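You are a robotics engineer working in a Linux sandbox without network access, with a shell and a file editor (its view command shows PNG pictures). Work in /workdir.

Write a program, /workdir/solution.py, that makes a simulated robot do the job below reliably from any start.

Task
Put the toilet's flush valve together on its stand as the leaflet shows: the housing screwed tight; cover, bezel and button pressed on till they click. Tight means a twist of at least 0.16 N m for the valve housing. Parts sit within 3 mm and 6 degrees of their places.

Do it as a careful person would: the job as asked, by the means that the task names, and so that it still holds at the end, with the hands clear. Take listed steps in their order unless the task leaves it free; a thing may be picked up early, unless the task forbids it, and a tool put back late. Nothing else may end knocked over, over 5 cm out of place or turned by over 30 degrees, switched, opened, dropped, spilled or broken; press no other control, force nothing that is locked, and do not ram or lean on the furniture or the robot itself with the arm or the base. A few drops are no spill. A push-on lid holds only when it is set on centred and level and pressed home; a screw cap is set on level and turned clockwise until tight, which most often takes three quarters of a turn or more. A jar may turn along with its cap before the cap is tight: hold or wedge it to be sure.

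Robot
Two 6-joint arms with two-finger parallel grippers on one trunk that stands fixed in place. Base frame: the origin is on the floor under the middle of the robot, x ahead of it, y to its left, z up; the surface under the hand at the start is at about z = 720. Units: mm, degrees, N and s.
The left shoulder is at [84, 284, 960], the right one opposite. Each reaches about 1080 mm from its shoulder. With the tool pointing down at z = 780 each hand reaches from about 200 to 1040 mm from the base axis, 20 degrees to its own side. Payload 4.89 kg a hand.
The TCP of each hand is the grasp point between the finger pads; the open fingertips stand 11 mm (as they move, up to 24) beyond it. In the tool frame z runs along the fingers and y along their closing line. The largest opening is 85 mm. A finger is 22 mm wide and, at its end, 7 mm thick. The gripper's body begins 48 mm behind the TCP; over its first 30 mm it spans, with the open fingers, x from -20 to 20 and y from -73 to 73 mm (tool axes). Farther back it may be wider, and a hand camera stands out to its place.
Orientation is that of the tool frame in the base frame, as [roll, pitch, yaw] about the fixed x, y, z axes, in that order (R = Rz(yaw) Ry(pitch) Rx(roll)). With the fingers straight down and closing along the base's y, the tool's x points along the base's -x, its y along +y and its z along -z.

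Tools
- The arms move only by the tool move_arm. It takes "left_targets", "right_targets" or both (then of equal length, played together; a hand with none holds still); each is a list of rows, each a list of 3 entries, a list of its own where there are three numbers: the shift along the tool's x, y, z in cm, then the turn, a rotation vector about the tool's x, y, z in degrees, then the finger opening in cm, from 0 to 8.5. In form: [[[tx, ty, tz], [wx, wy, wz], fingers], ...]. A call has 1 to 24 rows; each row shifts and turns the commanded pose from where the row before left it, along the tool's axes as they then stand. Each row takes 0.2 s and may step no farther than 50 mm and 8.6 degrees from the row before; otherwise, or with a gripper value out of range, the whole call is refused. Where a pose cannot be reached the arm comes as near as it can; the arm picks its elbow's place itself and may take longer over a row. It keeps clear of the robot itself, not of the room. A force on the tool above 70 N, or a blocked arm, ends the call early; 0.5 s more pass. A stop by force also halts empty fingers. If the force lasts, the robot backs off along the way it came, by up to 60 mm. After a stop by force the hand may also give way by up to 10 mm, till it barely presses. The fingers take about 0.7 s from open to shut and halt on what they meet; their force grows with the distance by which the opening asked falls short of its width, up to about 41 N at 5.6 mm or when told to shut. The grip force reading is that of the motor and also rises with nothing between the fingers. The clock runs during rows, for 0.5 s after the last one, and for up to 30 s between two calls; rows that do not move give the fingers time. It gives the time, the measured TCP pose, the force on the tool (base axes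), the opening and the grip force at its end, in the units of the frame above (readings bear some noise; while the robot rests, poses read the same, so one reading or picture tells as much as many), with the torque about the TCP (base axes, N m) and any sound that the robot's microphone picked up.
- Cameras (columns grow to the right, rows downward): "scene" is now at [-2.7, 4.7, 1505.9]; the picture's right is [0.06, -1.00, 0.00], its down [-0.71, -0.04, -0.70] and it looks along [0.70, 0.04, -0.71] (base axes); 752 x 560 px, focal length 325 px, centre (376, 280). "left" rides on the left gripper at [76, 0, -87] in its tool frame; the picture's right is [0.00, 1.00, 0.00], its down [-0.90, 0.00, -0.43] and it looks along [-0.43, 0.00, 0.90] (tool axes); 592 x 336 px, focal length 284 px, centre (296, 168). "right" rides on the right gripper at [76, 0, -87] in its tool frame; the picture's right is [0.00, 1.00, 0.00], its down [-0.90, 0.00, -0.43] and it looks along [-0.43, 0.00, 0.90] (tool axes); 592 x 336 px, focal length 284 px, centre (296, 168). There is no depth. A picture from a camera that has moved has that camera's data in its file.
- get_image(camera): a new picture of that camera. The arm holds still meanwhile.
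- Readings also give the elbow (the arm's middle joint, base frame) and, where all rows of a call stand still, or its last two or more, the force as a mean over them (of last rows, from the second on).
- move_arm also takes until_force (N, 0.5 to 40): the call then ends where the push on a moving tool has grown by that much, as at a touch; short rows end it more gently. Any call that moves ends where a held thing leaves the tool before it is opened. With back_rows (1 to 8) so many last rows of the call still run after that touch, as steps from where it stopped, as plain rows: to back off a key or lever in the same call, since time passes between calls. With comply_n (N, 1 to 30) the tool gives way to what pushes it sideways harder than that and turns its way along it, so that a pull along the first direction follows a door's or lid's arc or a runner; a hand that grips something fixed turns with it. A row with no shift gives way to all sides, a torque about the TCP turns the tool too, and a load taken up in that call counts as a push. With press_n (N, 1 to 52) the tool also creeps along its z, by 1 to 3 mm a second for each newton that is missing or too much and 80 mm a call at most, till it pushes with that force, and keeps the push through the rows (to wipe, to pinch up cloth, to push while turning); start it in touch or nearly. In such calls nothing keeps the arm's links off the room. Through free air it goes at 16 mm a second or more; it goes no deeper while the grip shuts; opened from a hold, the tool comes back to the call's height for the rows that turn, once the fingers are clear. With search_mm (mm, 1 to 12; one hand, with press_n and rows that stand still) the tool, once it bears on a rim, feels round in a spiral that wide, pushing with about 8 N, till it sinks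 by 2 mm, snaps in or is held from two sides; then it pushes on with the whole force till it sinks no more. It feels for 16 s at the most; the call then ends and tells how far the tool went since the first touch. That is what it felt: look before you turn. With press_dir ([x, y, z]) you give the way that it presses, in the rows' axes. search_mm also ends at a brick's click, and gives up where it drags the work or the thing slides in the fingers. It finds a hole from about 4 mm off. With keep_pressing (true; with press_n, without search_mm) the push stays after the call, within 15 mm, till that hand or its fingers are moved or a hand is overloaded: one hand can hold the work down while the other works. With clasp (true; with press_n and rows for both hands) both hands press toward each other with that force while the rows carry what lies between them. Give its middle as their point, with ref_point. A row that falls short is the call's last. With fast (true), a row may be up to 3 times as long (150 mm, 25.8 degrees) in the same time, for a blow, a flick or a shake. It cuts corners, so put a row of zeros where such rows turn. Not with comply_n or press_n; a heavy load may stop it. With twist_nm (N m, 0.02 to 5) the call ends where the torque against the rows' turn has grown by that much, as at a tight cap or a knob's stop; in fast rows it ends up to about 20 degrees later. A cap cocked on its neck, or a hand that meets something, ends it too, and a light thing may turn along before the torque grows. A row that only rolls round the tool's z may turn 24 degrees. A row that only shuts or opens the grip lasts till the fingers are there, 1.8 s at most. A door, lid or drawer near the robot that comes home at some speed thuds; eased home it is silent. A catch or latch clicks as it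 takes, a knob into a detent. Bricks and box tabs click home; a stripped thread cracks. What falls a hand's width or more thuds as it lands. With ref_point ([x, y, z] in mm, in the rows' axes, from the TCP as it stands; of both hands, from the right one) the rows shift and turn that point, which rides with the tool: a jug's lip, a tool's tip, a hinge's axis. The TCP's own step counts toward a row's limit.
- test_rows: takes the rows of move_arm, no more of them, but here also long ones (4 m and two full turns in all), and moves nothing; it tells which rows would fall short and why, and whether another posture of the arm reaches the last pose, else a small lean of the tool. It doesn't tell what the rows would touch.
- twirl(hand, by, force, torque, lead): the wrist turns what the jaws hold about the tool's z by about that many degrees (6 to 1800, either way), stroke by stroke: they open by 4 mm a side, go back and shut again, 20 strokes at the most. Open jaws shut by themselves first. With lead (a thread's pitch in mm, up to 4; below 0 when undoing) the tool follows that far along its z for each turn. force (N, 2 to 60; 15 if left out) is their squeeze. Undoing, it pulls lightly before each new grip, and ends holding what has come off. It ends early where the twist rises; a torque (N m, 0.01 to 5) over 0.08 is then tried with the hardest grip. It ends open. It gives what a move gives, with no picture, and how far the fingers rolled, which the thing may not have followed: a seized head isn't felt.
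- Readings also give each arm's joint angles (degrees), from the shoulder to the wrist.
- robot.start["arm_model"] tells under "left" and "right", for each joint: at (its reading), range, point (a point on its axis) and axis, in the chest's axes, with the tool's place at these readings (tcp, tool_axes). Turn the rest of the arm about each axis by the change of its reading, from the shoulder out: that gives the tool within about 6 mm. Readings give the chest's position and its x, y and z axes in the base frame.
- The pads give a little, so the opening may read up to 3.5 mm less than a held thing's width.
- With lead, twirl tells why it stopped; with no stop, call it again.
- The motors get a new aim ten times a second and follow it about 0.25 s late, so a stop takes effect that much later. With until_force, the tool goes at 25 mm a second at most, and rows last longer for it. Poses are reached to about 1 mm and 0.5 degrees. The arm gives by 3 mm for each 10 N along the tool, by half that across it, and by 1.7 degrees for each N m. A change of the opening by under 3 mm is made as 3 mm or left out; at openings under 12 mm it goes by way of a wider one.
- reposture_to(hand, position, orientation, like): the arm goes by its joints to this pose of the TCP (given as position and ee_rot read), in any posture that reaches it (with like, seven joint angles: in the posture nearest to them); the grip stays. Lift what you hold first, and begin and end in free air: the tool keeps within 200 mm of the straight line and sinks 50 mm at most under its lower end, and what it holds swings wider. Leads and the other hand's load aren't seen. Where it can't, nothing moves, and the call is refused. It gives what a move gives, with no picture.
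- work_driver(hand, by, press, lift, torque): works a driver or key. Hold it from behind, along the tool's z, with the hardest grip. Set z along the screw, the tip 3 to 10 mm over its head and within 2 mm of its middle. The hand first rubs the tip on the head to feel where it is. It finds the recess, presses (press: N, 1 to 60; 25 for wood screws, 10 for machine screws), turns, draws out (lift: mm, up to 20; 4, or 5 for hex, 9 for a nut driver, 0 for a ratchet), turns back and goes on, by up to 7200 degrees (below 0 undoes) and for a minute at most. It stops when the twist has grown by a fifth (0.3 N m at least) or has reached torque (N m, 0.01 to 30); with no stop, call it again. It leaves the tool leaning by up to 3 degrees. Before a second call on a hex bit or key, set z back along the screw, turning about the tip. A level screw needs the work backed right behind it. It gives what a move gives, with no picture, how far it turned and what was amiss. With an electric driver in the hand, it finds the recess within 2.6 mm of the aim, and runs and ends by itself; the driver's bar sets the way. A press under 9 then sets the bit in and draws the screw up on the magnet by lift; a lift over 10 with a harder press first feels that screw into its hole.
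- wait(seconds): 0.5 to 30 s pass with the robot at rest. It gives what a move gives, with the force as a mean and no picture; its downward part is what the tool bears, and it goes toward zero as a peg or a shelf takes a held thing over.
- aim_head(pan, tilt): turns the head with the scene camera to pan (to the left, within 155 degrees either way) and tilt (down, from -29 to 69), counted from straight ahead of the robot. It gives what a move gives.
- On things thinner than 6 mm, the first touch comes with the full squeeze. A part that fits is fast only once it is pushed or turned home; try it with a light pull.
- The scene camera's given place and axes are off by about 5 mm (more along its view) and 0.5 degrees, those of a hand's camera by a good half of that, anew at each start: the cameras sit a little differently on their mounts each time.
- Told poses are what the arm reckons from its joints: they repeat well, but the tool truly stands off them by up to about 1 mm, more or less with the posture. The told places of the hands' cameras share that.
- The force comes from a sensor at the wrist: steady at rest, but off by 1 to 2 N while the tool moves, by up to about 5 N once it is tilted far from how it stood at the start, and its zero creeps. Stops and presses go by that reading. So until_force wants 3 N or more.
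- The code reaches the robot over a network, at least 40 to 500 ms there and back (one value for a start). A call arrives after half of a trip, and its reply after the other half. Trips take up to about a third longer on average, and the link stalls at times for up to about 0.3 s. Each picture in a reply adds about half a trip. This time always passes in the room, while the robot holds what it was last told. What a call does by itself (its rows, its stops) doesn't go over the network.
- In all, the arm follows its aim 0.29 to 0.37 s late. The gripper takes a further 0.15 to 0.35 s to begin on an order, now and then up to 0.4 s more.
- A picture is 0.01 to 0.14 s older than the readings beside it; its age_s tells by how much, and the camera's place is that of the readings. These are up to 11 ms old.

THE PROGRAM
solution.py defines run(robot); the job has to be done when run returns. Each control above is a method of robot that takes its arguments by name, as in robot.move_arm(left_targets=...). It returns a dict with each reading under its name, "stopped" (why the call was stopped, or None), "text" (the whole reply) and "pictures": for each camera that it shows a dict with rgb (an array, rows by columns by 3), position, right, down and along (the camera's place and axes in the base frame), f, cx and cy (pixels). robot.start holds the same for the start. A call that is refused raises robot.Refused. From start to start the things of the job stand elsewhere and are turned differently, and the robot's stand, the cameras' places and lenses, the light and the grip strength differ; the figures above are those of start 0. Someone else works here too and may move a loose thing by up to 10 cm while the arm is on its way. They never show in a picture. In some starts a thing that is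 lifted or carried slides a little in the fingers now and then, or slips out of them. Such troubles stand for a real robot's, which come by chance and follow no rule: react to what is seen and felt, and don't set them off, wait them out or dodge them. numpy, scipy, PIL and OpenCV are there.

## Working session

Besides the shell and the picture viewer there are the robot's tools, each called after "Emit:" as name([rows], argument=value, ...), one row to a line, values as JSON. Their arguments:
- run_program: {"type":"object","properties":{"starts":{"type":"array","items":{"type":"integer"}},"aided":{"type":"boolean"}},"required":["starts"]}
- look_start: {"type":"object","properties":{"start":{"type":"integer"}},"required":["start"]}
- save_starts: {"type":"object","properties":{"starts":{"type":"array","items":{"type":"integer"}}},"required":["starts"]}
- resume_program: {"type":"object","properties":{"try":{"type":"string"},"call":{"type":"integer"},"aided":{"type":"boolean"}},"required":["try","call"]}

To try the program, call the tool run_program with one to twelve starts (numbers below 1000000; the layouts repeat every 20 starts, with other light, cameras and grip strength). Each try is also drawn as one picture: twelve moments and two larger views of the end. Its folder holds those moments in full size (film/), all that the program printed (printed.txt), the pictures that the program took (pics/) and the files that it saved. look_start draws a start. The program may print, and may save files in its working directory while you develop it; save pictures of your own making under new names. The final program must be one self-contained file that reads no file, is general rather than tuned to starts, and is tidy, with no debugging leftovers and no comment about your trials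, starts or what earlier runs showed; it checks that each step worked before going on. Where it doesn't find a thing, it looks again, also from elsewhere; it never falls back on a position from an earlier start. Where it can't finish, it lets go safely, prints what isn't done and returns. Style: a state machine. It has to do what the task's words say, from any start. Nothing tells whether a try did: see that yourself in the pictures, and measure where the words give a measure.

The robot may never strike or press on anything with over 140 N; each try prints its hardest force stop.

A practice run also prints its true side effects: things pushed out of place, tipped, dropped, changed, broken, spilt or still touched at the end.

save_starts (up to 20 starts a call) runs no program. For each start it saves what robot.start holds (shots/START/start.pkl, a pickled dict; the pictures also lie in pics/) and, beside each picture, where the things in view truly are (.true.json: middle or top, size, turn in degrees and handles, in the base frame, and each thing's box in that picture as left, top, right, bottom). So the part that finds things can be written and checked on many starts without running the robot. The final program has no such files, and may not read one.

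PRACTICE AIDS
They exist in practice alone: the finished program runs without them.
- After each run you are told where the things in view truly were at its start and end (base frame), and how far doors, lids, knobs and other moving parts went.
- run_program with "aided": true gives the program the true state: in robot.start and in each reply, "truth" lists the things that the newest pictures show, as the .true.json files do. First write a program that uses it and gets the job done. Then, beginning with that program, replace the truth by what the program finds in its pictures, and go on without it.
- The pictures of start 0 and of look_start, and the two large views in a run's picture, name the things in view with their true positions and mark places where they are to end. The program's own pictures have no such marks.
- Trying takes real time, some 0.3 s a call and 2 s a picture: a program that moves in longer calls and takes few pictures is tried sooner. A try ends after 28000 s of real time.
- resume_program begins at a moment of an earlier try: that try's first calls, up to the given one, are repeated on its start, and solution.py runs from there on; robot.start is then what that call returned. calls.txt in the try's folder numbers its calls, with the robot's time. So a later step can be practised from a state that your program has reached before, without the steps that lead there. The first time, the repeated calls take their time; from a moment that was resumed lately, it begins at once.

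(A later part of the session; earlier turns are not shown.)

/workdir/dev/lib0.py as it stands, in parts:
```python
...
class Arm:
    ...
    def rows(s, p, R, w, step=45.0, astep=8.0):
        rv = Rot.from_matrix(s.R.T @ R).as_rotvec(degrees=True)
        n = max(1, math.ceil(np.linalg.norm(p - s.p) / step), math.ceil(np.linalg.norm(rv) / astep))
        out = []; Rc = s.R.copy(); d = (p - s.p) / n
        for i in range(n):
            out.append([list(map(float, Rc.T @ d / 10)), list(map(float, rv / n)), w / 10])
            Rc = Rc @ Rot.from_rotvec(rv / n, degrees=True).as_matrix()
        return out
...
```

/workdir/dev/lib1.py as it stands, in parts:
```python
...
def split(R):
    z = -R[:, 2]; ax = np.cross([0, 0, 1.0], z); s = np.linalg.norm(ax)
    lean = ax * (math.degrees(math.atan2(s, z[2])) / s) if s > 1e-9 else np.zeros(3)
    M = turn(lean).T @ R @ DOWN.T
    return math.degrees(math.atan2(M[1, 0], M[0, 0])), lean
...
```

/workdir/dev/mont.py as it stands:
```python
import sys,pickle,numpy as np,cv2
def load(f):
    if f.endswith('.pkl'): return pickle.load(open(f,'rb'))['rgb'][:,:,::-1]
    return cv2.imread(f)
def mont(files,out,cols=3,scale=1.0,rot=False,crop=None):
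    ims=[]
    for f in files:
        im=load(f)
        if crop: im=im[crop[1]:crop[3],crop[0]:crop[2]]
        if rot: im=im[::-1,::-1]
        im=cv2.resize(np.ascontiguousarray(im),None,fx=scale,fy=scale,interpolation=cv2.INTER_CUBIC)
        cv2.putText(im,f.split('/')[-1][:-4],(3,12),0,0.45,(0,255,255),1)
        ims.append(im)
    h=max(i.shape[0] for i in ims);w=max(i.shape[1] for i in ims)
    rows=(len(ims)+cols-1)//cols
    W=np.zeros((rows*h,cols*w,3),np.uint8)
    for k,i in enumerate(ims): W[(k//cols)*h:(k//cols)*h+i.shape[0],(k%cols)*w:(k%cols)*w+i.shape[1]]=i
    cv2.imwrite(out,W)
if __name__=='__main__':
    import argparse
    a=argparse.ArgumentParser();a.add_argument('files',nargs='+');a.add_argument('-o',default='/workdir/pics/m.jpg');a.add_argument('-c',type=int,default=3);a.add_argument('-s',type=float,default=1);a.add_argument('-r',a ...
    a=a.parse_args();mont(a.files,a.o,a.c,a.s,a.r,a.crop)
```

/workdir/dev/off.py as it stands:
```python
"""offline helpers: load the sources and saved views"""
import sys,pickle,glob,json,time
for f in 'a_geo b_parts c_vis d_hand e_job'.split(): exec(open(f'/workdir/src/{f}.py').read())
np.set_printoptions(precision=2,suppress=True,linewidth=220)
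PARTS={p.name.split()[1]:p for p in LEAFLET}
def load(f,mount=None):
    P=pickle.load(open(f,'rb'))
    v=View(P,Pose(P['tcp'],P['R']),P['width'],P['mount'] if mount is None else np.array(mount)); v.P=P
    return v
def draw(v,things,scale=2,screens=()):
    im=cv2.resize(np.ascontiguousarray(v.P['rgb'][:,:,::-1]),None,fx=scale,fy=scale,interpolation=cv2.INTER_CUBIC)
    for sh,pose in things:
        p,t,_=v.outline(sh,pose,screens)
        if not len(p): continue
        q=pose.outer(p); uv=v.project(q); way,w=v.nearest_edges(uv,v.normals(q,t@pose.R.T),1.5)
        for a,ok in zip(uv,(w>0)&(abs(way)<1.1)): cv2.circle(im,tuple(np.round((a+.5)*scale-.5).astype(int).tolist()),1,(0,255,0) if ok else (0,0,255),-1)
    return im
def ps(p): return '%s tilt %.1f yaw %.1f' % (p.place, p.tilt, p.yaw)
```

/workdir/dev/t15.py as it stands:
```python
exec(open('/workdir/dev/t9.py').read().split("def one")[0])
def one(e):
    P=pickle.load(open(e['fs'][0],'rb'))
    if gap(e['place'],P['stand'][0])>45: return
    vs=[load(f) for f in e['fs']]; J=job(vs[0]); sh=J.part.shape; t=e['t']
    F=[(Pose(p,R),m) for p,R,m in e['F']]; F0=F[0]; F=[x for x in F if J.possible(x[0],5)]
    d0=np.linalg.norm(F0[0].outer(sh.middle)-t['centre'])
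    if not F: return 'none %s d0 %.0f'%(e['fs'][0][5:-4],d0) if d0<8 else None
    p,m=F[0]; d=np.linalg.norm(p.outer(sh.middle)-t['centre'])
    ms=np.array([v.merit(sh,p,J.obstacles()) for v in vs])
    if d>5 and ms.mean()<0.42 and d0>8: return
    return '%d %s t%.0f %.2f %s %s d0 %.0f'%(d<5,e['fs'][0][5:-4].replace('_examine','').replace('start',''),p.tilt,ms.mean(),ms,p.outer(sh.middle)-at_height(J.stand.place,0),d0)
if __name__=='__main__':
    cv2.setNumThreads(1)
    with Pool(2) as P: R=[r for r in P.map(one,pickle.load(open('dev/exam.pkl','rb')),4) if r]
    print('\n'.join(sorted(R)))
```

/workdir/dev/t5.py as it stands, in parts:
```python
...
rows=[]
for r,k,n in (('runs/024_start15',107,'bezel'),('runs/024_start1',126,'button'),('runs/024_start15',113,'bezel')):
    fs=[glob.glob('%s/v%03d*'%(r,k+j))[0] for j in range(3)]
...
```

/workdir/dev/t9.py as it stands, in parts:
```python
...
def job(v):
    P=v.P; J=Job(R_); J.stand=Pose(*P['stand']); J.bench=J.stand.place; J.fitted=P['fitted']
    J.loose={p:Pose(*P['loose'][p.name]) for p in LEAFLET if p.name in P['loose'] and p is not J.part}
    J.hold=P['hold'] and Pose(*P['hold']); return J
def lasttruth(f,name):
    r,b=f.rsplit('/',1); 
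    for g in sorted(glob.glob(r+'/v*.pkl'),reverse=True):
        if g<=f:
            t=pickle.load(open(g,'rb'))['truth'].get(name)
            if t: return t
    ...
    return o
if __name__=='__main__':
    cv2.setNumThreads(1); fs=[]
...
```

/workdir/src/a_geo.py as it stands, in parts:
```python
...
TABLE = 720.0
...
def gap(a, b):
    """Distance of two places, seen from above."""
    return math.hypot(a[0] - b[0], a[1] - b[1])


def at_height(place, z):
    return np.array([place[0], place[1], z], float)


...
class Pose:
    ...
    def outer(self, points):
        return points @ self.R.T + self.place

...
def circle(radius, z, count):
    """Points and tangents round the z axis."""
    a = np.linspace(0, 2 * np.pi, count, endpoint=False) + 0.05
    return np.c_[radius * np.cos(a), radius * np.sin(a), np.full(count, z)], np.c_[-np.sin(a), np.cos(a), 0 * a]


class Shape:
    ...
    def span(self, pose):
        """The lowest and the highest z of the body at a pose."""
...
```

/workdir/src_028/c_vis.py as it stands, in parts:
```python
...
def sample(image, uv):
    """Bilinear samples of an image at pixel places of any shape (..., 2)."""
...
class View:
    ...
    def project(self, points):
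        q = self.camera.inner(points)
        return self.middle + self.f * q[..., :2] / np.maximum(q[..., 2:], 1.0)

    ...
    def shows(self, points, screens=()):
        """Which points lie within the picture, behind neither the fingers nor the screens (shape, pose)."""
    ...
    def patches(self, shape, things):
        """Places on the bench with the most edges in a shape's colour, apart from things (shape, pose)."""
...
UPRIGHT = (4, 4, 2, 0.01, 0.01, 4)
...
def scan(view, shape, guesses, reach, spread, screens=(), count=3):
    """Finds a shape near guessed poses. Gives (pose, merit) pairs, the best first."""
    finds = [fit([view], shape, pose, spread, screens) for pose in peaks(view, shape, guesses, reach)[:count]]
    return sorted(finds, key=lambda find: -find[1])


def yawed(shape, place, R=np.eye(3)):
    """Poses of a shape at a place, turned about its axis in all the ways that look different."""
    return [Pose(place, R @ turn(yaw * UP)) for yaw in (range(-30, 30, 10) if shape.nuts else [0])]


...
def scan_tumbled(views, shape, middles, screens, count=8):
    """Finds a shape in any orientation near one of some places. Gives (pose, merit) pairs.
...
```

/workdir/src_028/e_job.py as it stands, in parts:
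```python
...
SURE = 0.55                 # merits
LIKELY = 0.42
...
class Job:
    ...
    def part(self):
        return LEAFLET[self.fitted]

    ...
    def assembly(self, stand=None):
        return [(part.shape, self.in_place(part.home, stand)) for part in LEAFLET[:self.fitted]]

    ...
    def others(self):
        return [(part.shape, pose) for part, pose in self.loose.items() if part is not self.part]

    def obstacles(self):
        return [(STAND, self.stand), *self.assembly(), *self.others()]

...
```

```bash
cd /workdir; export OMP_NUM_THREADS=1 OPENBLAS_NUM_THREADS=1; python3 dev/t15.py 2>&1 | tail -70
```

```text
multiprocessing.pool.RemoteTraceback: 
"""
Traceback (most recent call last):
  File "/workdir/dev/t15.py", line 6, in one
    F=[(Pose(p,R),m) for p,R,m in e['F']]; F0=F[0]; F=[x for x in F if J.possible(x[0],5)]
                                              ~^^^
IndexError: list index out of range
"""

The above exception was the direct cause of the following exception:

Traceback (most recent call last):
  File "/workdir/dev/t15.py", line 15, in <module>
    with Pool(2) as P: R=[r for r in P.map(one,pickle.load(open('dev/exam.pkl','rb')),4) if r]
                                     ~~~~~^^^^^^^^^^^^^^^^^^^^^^^^^^^^^^^^^^^^^^^^^^^^^^
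IndexError: list index out of range
```

```bash
cd /workdir; export OMP_NUM_THREADS=1 OPENBLAS_NUM_THREADS=1; sed -i "s/if gap(e\['place'\],P\['stand'\]\[0\])>45: return/if gap(e['place'],P['stand'][0])>45 or not e['F']: return/" dev/t15.py; python3 dev/t15.py 2>&1 | tail -70
```

```text
0 028_16/v103_button t156 0.57 [0.57 0.63 0.52] [ -0.72  -0.03 891.74] d0 471
1 025_21/v107_button t6 0.78 [0.77 0.75 0.82] [ -0.65   0.7  892.93] d0 0
1 028_26/v013_seat t12 0.79 [0.77 0.73 0.86] [ -1.7   -0.03 763.02] d0 1
1 028_28/v016_seat t0 0.78 [0.78 0.84 0.73] [-18.03 -12.99 767.19] d0 1
```

```bash
cd /workdir; python3 - <<'E'
import json,glob
seen=set()
for f in sorted(glob.glob('shots/*/pics/*scene*.true.json')):
    T=json.load(open(f)); T=T['things'] if isinstance(T,dict) else T
    d={t['name']:t for t in T}
    L=d.get('flush valve leaflet'); S=d.get('valve stand')
    if L and S: print(f.split('/')[1],[round(a-b) for a,b in zip(L['centre'],S['centre'])],{k:v for k,v in L.items() if k not in('name','centre','box')})
E
python3 dev/mont.py $(ls runs/028_start24/v0{16,17,18,19,20,21}*.pkl) $(ls runs/028_start29/v0*seek_housing.pkl | sed -n '3,8p') -c 3 -s 0.8 -r
```

```text
11 [324, 42, 121] {'size': [420.0, 193.0, 265.0], 'yaw': -88.0, 'tilt': 0, 'foot_top_z': [720.0, 985.0]}
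12 [325, 57, 121] {'size': [420.0, 193.0, 265.0], 'yaw': -94.0, 'tilt': 0, 'foot_top_z': [720.0, 985.0]}
15 [340, 22, 121] {'size': [420.0, 193.0, 265.0], 'yaw': -90.0, 'tilt': 0, 'foot_top_z': [720.0, 985.0]}
19 [326, 11, 121] {'size': [420.0, 193.0, 265.0], 'yaw': -88.0, 'tilt': 0, 'foot_top_z': [720.0, 985.0]}
6 [312, 48, 121] {'size': [420.0, 193.0, 265.0], 'yaw': -91.0, 'tilt': 0, 'foot_top_z': [720.0, 985.0]}
8 [339, 43, 121] {'size': [420.0, 193.0, 265.0], 'yaw': -89.0, 'tilt': 0, 'foot_top_z': [720.0, 985.0]}
```

View /workdir/pics/m.jpg

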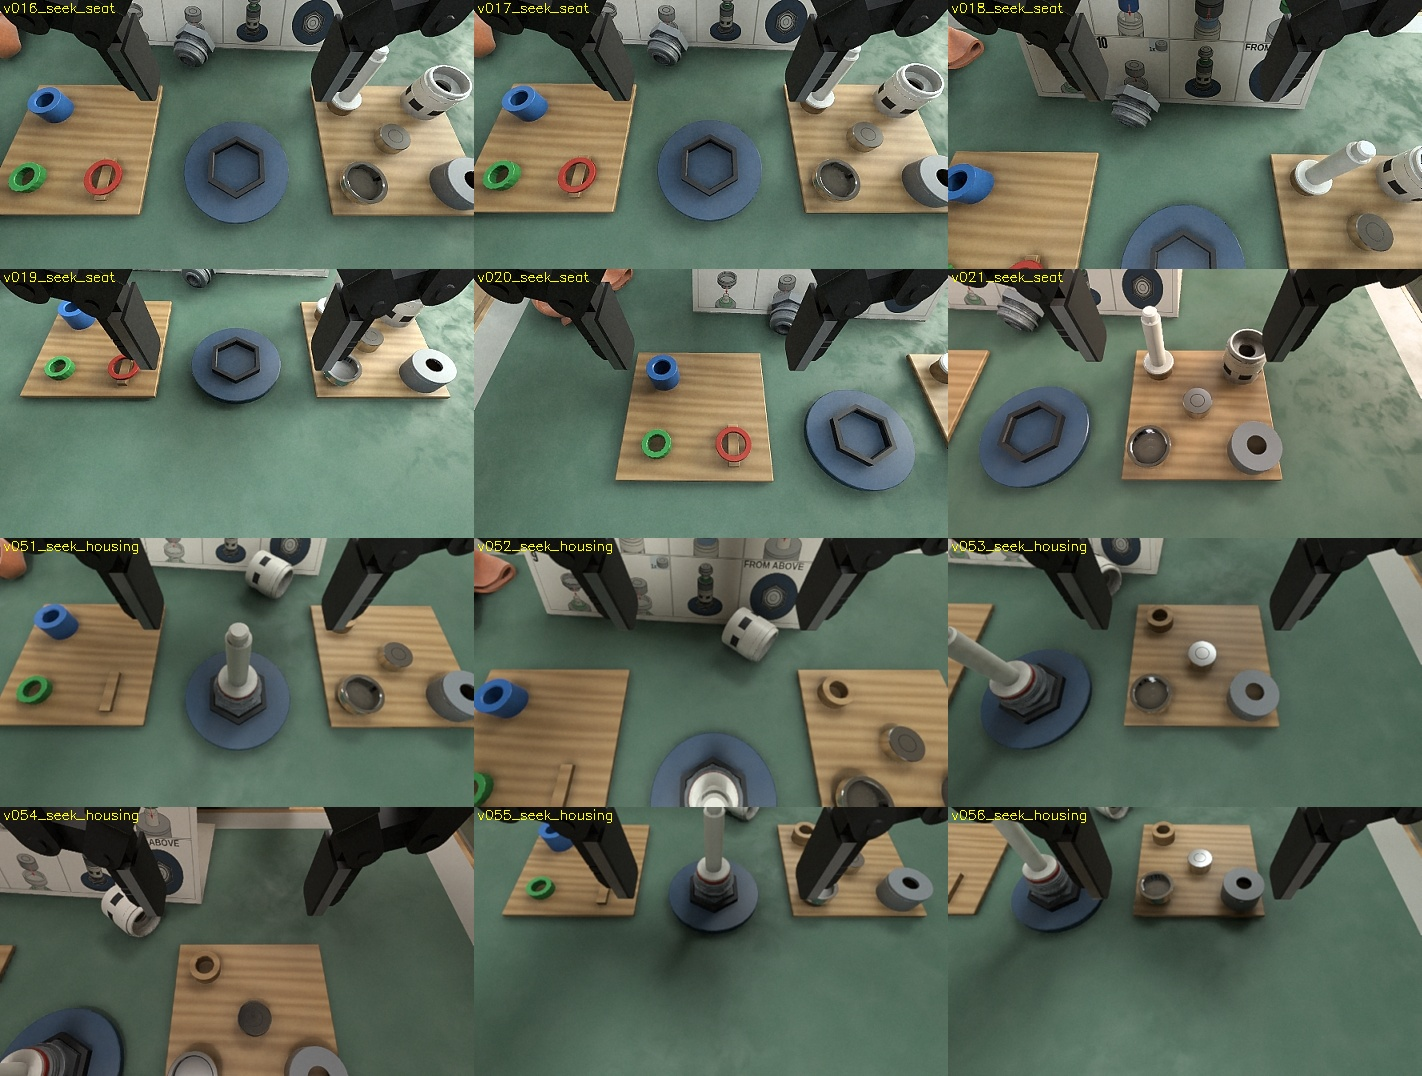

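```bash
cd /workdir; export OMP_NUM_THREADS=1 OPENBLAS_NUM_THREADS=1
cat > dev/t16.py <<'E'
exec(open('/workdir/dev/t9.py').read().split("def one")[0])
def one(a):
    f,pn=a; v=load(f); J=job(v); part=PARTS[pn]; sh=part.shape; out=[]
    t=lasttruth(f,part.name); c=np.array(t['centre'])
    def rep(kind,mid,m):
        ring=circle(sh.radius+12,0,24)[0]
        a=sample(v.tints['white'],v.project(ring+mid)).mean(); b=sample(v.tints['grey'],v.project(ring+mid)).mean()
        near=ring[ring[:,0]<0]; g=sample(v.tints['grey'],v.project(near+at_height(mid,TABLE))).mean()
        out.append('%d %s %-8s %s m%.2f b%.0f a%.0f z%.0f white%.2f grey%.2f near%.2f'%(gap(mid,c)<25,kind,pn,f[5:21]+f.split('/')[-1][:4],m,mid[0]-J.stand.place[0],mid[1]-J.stand.place[1],mid[2],a,b,g))
    for pl in [p for p in v.patches(sh,J.assembly()+J.others()) if p[0]-J.stand.place[0]>150][:3]:
        for pose,m in [x for x in scan_tumbled([v],sh,[pl],J.obstacles()) if x[1]>SURE and sh.span(x[0])[0]>700][:1]: rep('T',pose.outer(sh.middle),m)
    for pose,m in scan(v,sh,yawed(sh,at_height(v.eye,part.stored)),380,UPRIGHT,count=4):
        if m>LIKELY and pose.place[0]-J.stand.place[0]>150: rep('U',pose.outer(sh.middle),m)
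    return out
if __name__=='__main__':
    cv2.setNumThreads(1); fs=[]
    for r,n in (('028_start24',4),('028_start29',4),('028_start16',2),('024_start1',2),('024_start15',2),('026_start41',2)):
        L=[]
        for f in sorted(glob.glob('runs/%s/v*seek*.pkl'%r)):
            P=pickle.load(open(f,'rb')); d=P['tcp'][:2]-P['stand'][0][:2]
            if d[0]>-30 and abs(d[1])<260 and not any(np.linalg.norm(d-e)<40 for e,_ in L) and (r[:3]!='028' or int(f.split('/')[-1][1:4])>{'24':15,'29':49,'16':0}[r[-2:]]): L.append((d,f))
        fs+=[f for _,f in sorted(L,key=lambda x:-x[0][0])[:n]]
    print(len(fs))
    with Pool(2) as P: R=sum(P.map(one,[(f,p) for f in fs for p in PARTS],1),[])
    print('\n'.join(sorted(R)))
E
time python3 dev/t16.py 2>&1 | tail -120
```

```text
0 T bezel    028_start24/v018v018 m0.61 b240 a-27 z762 white0.91 grey0.92 near0.25
0 T bezel    028_start24/v018v018 m0.86 b218 a72 z741 white0.21 grey0.74 near0.15
0 T bezel    028_start29/v052v052 m0.61 b235 a-45 z749 white0.55 grey0.74 near0.80
0 T bezel    028_start29/v058v058 m0.67 b260 a118 z741 white0.71 grey0.71 near0.15
0 T button   024_start1/v186_v186 m0.72 b276 a-134 z732 white0.00 grey0.01 near0.26
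0 T button   024_start1/v186_v186 m0.78 b331 a-130 z741 white0.75 grey0.79 near0.59
0 T button   024_start1/v193_v193 m0.55 b251 a-40 z738 white0.77 grey1.00 near0.50
0 T button   024_start1/v193_v193 m0.71 b233 a54 z737 white0.34 grey0.58 near0.00
0 T button   024_start1/v193_v193 m0.71 b342 a32 z739 white1.00 grey1.00 near1.00
0 T button   024_start15/v155v155 m0.71 b296 a-119 z728 white0.00 grey0.11 near0.36
0 T button   024_start15/v159v159 m0.58 b271 a-37 z740 white0.50 grey0.81 near0.62
0 T button   024_start15/v159v159 m0.75 b244 a92 z739 white0.39 grey0.56 near0.00
0 T button   024_start15/v159v159 m0.78 b266 a-93 z739 white0.50 grey0.92 near0.50
0 T button   026_start41/v079v079 m0.56 b251 a-48 z741 white0.69 grey0.88 near0.56
0 T button   026_start41/v079v079 m0.82 b362 a-58 z743 white0.71 grey0.90 near0.99
0 T button   026_start41/v089v089 m0.66 b242 a-36 z744 white0.83 grey0.83 near0.23
0 T button   026_start41/v089v089 m0.73 b326 a-146 z739 white0.75 grey0.79 near0.67
0 T button   026_start41/v089v089 m0.80 b271 a-136 z734 white0.00 grey0.33 near1.00
0 T button   028_start16/v023v023 m0.78 b257 a-48 z735 white0.67 grey1.00 near0.75
0 T button   028_start16/v023v023 m0.94 b275 a-148 z737 white0.00 grey0.00 near0.86
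0 T button   028_start16/v202v202 m0.87 b279 a-144 z734 white0.00 grey0.00 near0.42
0 T button   028_start24/v016v016 m0.73 b204 a72 z735 white0.35 grey0.54 near0.00
0 T button   028_start24/v018v018 m0.60 b248 a-35 z740 white0.67 grey0.86 near0.50
0 T button   028_start24/v018v018 m0.82 b215 a73 z725 white0.51 grey0.78 near0.30
0 T button   028_start24/v022v022 m0.68 b245 a-34 z737 white0.96 grey0.99 near0.49
0 T button   028_start24/v023v023 m0.68 b328 a-117 z740 white0.71 grey0.75 near0.58
0 T button   028_start24/v023v023 m1.00 b273 a-122 z729 white0.00 grey0.00 near0.08
0 T button   028_start29/v050v050 m0.56 b206 a-29 z736 white0.58 grey0.60 near0.25
0 T button   028_start29/v052v052 m0.64 b279 a110 z740 white0.63 grey0.97 near0.67
0 T button   028_start29/v052v052 m0.66 b260 a19 z742 white0.43 grey0.88 near0.28
0 T button   028_start29/v052v052 m0.69 b220 a-59 z739 white0.81 grey0.96 near1.00
0 T button   028_start29/v054v054 m0.78 b265 a-124 z732 white0.57 grey0.68 near0.36
0 T button   028_start29/v058v058 m0.58 b270 a216 z737 white0.71 grey0.74 near0.17
0 T button   028_start29/v058v058 m0.75 b249 a88 z740 white0.46 grey0.71 near0.02
0 T button   028_start29/v058v058 m0.78 b234 a-36 z734 white0.73 grey0.84 near0.42
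0 T cover    024_start1/v186_v186 m0.71 b236 a-147 z784 white1.00 grey1.00 near0.17
0 T cover    024_start15/v155v155 m0.71 b253 a-133 z779 white0.75 grey0.95 near0.17
0 T cover    024_start15/v159v159 m0.62 b252 a84 z743 white0.51 grey0.71 near0.08
0 T cover    026_start41/v089v089 m0.82 b247 a-147 z764 white0.62 grey0.92 near0.42
0 T cover    028_start16/v023v023 m0.72 b232 a-67 z747 white0.49 grey0.71 near0.08
0 T cover    028_start16/v023v023 m0.72 b236 a-149 z782 white0.92 grey1.00 near0.08
0 T cover    028_start16/v202v202 m0.58 b240 a-154 z779 white0.95 grey1.00 near0.17
0 T cover    028_start24/v016v016 m0.57 b210 a78 z733 white0.33 grey0.42 near0.00
0 T cover    028_start24/v018v018 m0.65 b205 a70 z748 white0.12 grey0.41 near0.00
0 T cover    028_start24/v022v022 m0.60 b233 a-35 z742 white0.62 grey0.67 near0.17
0 T cover    028_start29/v050v050 m0.58 b218 a-40 z741 white0.53 grey0.75 near0.33
0 T cover    028_start29/v052v052 m0.66 b248 a-83 z776 white0.64 grey0.87 near0.67
0 T cover    028_start29/v058v058 m0.68 b262 a101 z740 white0.51 grey0.68 near0.17
0 T housing  024_start1/v193_v193 m0.77 b235 a-118 z760 white0.58 grey0.84 near0.17
0 T housing  024_start15/v159v159 m0.74 b259 a89 z753 white0.61 grey0.86 near0.25
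0 T housing  026_start41/v079v079 m0.74 b251 a169 z760 white0.47 grey0.66 near0.17
0 T housing  026_start41/v079v079 m0.90 b244 a-170 z755 white0.50 grey0.66 near0.32
0 T housing  026_start41/v089v089 m0.88 b241 a-31 z760 white0.65 grey0.73 near0.17
0 T housing  028_start16/v023v023 m0.95 b237 a65 z757 white0.67 grey0.87 near0.17
0 T housing  028_start16/v202v202 m0.67 b241 a29 z759 white0.93 grey0.93 near0.24
0 T housing  028_start24/v018v018 m0.57 b337 a-128 z765 white0.62 grey0.91 near0.93
0 T housing  028_start24/v018v018 m0.82 b249 a190 z756 white0.20 grey0.50 near0.11
0 T housing  028_start24/v022v022 m0.81 b235 a-11 z759 white0.60 grey0.85 near0.25
0 T housing  028_start24/v023v023 m0.62 b333 a-112 z749 white0.83 grey0.86 near0.67
0 T housing  028_start29/v058v058 m0.73 b265 a97 z753 white0.71 grey0.89 near0.17
0 T piston   024_start1/v186_v186 m0.57 b326 a-104 z747 white0.81 grey0.83 near0.75
0 T piston   026_start41/v089v089 m0.69 b325 a-152 z745 white0.78 grey0.79 near0.67
0 T piston   028_start24/v023v023 m0.58 b320 a-140 z745 white0.73 grey0.79 near0.67
0 T seat     028_start29/v050v050 m0.57 b203 a-40 z758 white0.48 grey0.75 near0.08
0 U bezel    024_start1/v193_v193 m0.52 b384 a86 z742 white0.96 grey0.96 near1.00
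0 U bezel    024_start15/v159v159 m0.48 b402 a96 z742 white0.92 grey0.92 near1.00
0 U bezel    024_start15/v159v159 m0.54 b397 a99 z743 white0.96 grey0.96 near1.00
0 U bezel    026_start41/v089v089 m0.53 b242 a-49 z742 white0.39 grey0.62 near0.23
0 U bezel    026_start41/v089v089 m0.55 b252 a-133 z742 white0.45 grey0.78 near0.53
0 U bezel    028_start24/v016v016 m0.45 b230 a-27 z743 white0.62 grey0.75 near0.12
0 U bezel    028_start24/v018v018 m0.52 b378 a99 z741 white0.95 grey0.99 near1.00
0 U bezel    028_start24/v022v022 m0.47 b391 a170 z742 white0.96 grey1.00 near1.00
0 U bezel    028_start24/v023v023 m0.44 b247 a-121 z741 white0.54 grey0.70 near0.50
0 U bezel    028_start29/v052v052 m0.42 b255 a12 z742 white0.44 grey0.69 near0.33
0 U bezel    028_start29/v054v054 m0.57 b182 a-72 z742 white0.25 grey0.34 near0.00
0 U button   024_start1/v186_v186 m0.57 b263 a-135 z738 white0.18 grey0.37 near1.00
0 U button   024_start1/v193_v193 m0.55 b395 a82 z738 white0.90 grey0.96 near1.00
0 U button   024_start15/v155v155 m0.55 b282 a-123 z739 white0.11 grey0.33 near1.00
0 U button   024_start15/v155v155 m0.59 b282 a-124 z739 white0.09 grey0.35 near0.99
0 U button   026_start41/v079v079 m0.46 b380 a-62 z739 white0.67 grey0.88 near1.00
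0 U button   026_start41/v079v079 m0.51 b395 a81 z738 white0.92 grey0.96 near1.00
0 U button   026_start41/v089v089 m0.46 b253 a-140 z738 white0.39 grey0.89 near0.67
0 U button   026_start41/v089v089 m0.62 b258 a-38 z739 white0.69 grey0.90 near0.69
0 U button   026_start41/v089v089 m0.68 b262 a-137 z738 white0.03 grey0.55 near1.00
0 U button   028_start16/v023v023 m0.63 b267 a-147 z739 white0.00 grey0.14 near1.00
0 U button   028_start16/v202v202 m0.59 b267 a-147 z738 white0.05 grey0.25 near1.00
0 U button   028_start24/v018v018 m0.58 b390 a97 z739 white0.88 grey0.93 near1.00
0 U button   028_start24/v022v022 m0.43 b332 a121 z738 white0.91 grey1.00 near1.00
0 U button   028_start24/v022v022 m0.44 b398 a162 z738 white0.90 grey1.00 near1.00
0 U button   028_start24/v022v022 m0.45 b397 a163 z738 white0.92 grey1.00 near1.00
0 U button   028_start24/v022v022 m0.48 b282 a171 z738 white0.96 grey1.00 near0.81
0 U button   028_start24/v023v023 m0.52 b255 a-129 z738 white0.20 grey0.60 near0.92
0 U button   028_start24/v023v023 m0.56 b259 a-124 z738 white0.13 grey0.28 near0.95
0 U button   028_start29/v050v050 m0.44 b284 a-88 z738 white0.00 grey0.23 near1.00
0 U button   028_start29/v052v052 m0.56 b276 a-96 z738 white0.10 grey0.38 near1.00
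0 U button   028_start29/v054v054 m0.42 b183 a-68 z738 white0.32 grey0.42 near0.03
0 U button   028_start29/v058v058 m0.43 b312 a215 z738 white0.96 grey0.96 near0.75
0 U cover    024_start1/v186_v186 m0.42 b244 a-144 z744 white0.53 grey0.65 near0.33
0 U cover    024_start1/v186_v186 m0.46 b358 a-123 z745 white1.00 grey1.00 near0.58
0 U cover    024_start1/v186_v186 m0.52 b359 a-122 z745 white1.00 grey1.00 near0.59
0 U cover    024_start15/v155v155 m0.50 b385 a-106 z744 white1.00 grey1.00 near0.60
0 U cover    026_start41/v089v089 m0.43 b243 a-147 z744 white0.46 grey0.72 near0.33
0 U cover    026_start41/v089v089 m0.54 b360 a-125 z744 white0.78 grey1.00 near0.69
0 U cover    028_start16/v023v023 m0.60 b375 a-144 z745 white0.96 grey0.96 near0.67
0 U cover    028_start16/v202v202 m0.60 b366 a-134 z745 white0.97 grey0.97 near0.58
0 U cover    028_start24/v022v022 m0.46 b381 a164 z744 white0.99 grey1.00 near1.00
0 U cover    028_start24/v023v023 m0.63 b356 a-109 z744 white1.00 grey1.00 near0.58
0 U cover    028_start29/v052v052 m0.46 b387 a-124 z745 white0.81 grey0.81 near0.69
0 U cover    028_start29/v054v054 m0.51 b379 a-55 z743 white0.68 grey0.80 near0.59
0 U piston   026_start41/v089v089 m0.43 b256 a-138 z788 white0.43 grey0.92 near0.68
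0 U piston   026_start41/v089v089 m0.50 b371 a-131 z788 white0.55 grey0.55 near1.00
0 U piston   028_start29/v050v050 m0.44 b255 a10 z787 white0.86 grey0.93 near0.42
0 U seal     024_start15/v159v159 m0.42 b297 a379 z739 white0.02 grey0.02 near0.00
0 U seal     024_start15/v159v159 m0.43 b298 a372 z740 white0.00 grey0.01 near0.00
0 U seal     024_start15/v159v159 m0.43 b298 a372 z740 white0.00 grey0.02 near0.00
0 U seal     028_start29/v052v052 m0.48 b316 a384 z740 white0.04 grey0.04 near0.00
1 T housing  028_start29/v052v052 m0.74 b201 a-53 z751 white0.24 grey0.45 near0.00
1 T housing  028_start29/v058v058 m0.71 b202 a-50 z752 white0.54 grey0.67 near0.17
1 T seat     028_start24/v016v016 m0.78 b200 a73 z747 white0.37 grey0.50 near0.00
1 T seat     028_start24/v018v018 m0.58 b210 a66 z746 white0.25 grey0.51 near0.08
real	2m19.650s
user	4m21.473s
sys	0m3.189s
```

```bash
cd /workdir; export OMP_NUM_THREADS=1 OPENBLAS_NUM_THREADS=1
python3 - <<'E'
s=open('dev/t16.py').read()
a=s.index("        ring=circle"); b=s.index("    for pl in")
s=s[:a]+"        out.append((f,pn,kind,mid,m,gap(mid,c)<25,mid-J.stand.place))\n"+s[b:]
s=s.replace("print('\\n'.join(sorted(R)))","pickle.dump(R,open('dev/leaf.pkl','wb'))").replace("('028_start24',4),('028_start29',4)","('028_start24',7),('028_start29',7)").replace("d[0]>-30","d[0]>-150")
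open('dev/t16.py','w').write(s)
E
python3 dev/t16.py
cat > dev/t17.py <<'E'
exec(open('/workdir/dev/off.py').read())
V={}; rows=[]
for f,pn,kind,mid,m,true,d in pickle.load(open('dev/leaf.pkl','rb')):
    v=V.get(f) or V.setdefault(f,load(f)); sh=PARTS[pn].shape
    s=np.linspace(sh.radius+15,sh.radius+75,13); o=[]
    for back in (0,6):
        sides=[np.c_[0*s+mid[0]-back,mid[1]+k*s,0*s+TABLE] for k in (1,-1)]
        o.append(max(sample(v.tints['grey'],v.project(p))[v.shows(p)].sum()/max(v.shows(p).sum(),4) for p in sides))
    if d[0]<300: rows.append('%d %s %-8s %s m%.2f b%.0f a%.0f  %.2f %.2f'%(true,kind,pn,f[5:21],m,d[0],d[1],*o)+('' if true or o[0]<0.7 or o[1]<0.5 else 'OK'))
print(len(rows),'rejected clearly',sum(r.endswith('OK') for r in rows)); print('\n'.join(sorted(r for r in rows if not r.endswith('OK'))))
E
python3 dev/t17.py
```

```text
22
103 rejected clearly 55
0 T bezel    024_start1/v193_ m0.66 b234 a65  1.00 0.01
0 T bezel    028_start16/v023 m0.80 b229 a-60  0.94 0.00
0 T bezel    028_start24/v016 m0.66 b214 a68  0.11 0.00
0 T bezel    028_start24/v018 m0.86 b218 a72  0.22 0.08
0 T bezel    028_start29/v052 m0.61 b235 a-45  0.93 0.47
0 T button   024_start1/v193_ m0.71 b233 a54  1.00 0.00
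0 T button   024_start15/v155 m0.71 b296 a-119  0.58 0.61
0 T button   024_start15/v159 m0.75 b244 a92  0.57 0.00
0 T button   024_start15/v159 m0.78 b266 a-93  0.42 1.00
0 T button   026_start41/v089 m0.80 b271 a-136  0.54 0.54
0 T button   028_start16/v023 m0.78 b257 a-48  0.69 0.82
0 T button   028_start24/v016 m0.73 b204 a72  0.00 0.00
0 T button   028_start24/v018 m0.82 b215 a73  0.12 0.14
0 T button   028_start29/v050 m0.56 b206 a-29  0.38 0.31
0 T button   028_start29/v052 m0.69 b220 a-59  0.23 0.23
0 T button   028_start29/v054 m0.78 b265 a-124  0.00 0.00
0 T button   028_start29/v058 m0.75 b249 a88  0.25 0.00
0 T cover    024_start15/v155 m0.71 b253 a-133  0.25 0.25
0 T cover    028_start16/v023 m0.72 b232 a-67  1.00 0.42
0 T cover    028_start24/v016 m0.57 b210 a78  0.00 0.00
0 T cover    028_start24/v018 m0.65 b205 a70  0.00 0.00
0 T cover    028_start29/v050 m0.58 b218 a-40  0.15 0.08
0 T cover    028_start29/v058 m0.68 b262 a101  1.00 0.12
0 T housing  026_start41/v079 m0.74 b251 a169  0.50 0.55
0 T seat     028_start29/v050 m0.57 b203 a-40  0.08 0.00
0 U bezel    026_start41/v089 m0.55 b252 a-133  0.51 1.00
0 U bezel    028_start24/v020 m0.43 b181 a92  0.00 0.00
0 U bezel    028_start24/v020 m0.61 b187 a81  0.00 0.00
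0 U bezel    028_start24/v023 m0.44 b247 a-121  0.50 0.50
0 U bezel    028_start29/v054 m0.57 b182 a-72  0.00 0.00
0 U button   024_start15/v155 m0.55 b282 a-123  0.54 0.54
0 U button   024_start15/v155 m0.59 b282 a-124  0.54 0.54
0 U button   026_start41/v089 m0.46 b253 a-140  0.46 1.00
0 U button   026_start41/v089 m0.68 b262 a-137  0.54 0.54
0 U button   028_start24/v020 m0.46 b204 a78  0.00 0.00
0 U button   028_start24/v020 m0.52 b179 a83  0.00 0.00
0 U button   028_start29/v054 m0.42 b183 a-68  0.02 0.00
0 U cover    028_start24/v020 m0.42 b176 a85  0.00 0.00
0 U cover    028_start24/v020 m0.43 b196 a69  0.00 0.00
0 U piston   026_start41/v089 m0.43 b256 a-138  0.46 1.00
0 U piston   028_start24/v020 m0.42 b229 a210  0.00 0.00
0 U seal     024_start15/v159 m0.42 b297 a379  0.00 0.00
0 U seal     024_start15/v159 m0.43 b298 a372  0.00 0.00
0 U seal     024_start15/v159 m0.43 b298 a372  0.00 0.00
1 T housing  028_start29/v052 m0.74 b201 a-53  0.00 0.00
1 T housing  028_start29/v058 m0.71 b202 a-50  0.40 0.31
1 T seat     028_start24/v016 m0.78 b200 a73  0.00 0.00
1 T seat     028_start24/v018 m0.58 b210 a66  0.08 0.00
```

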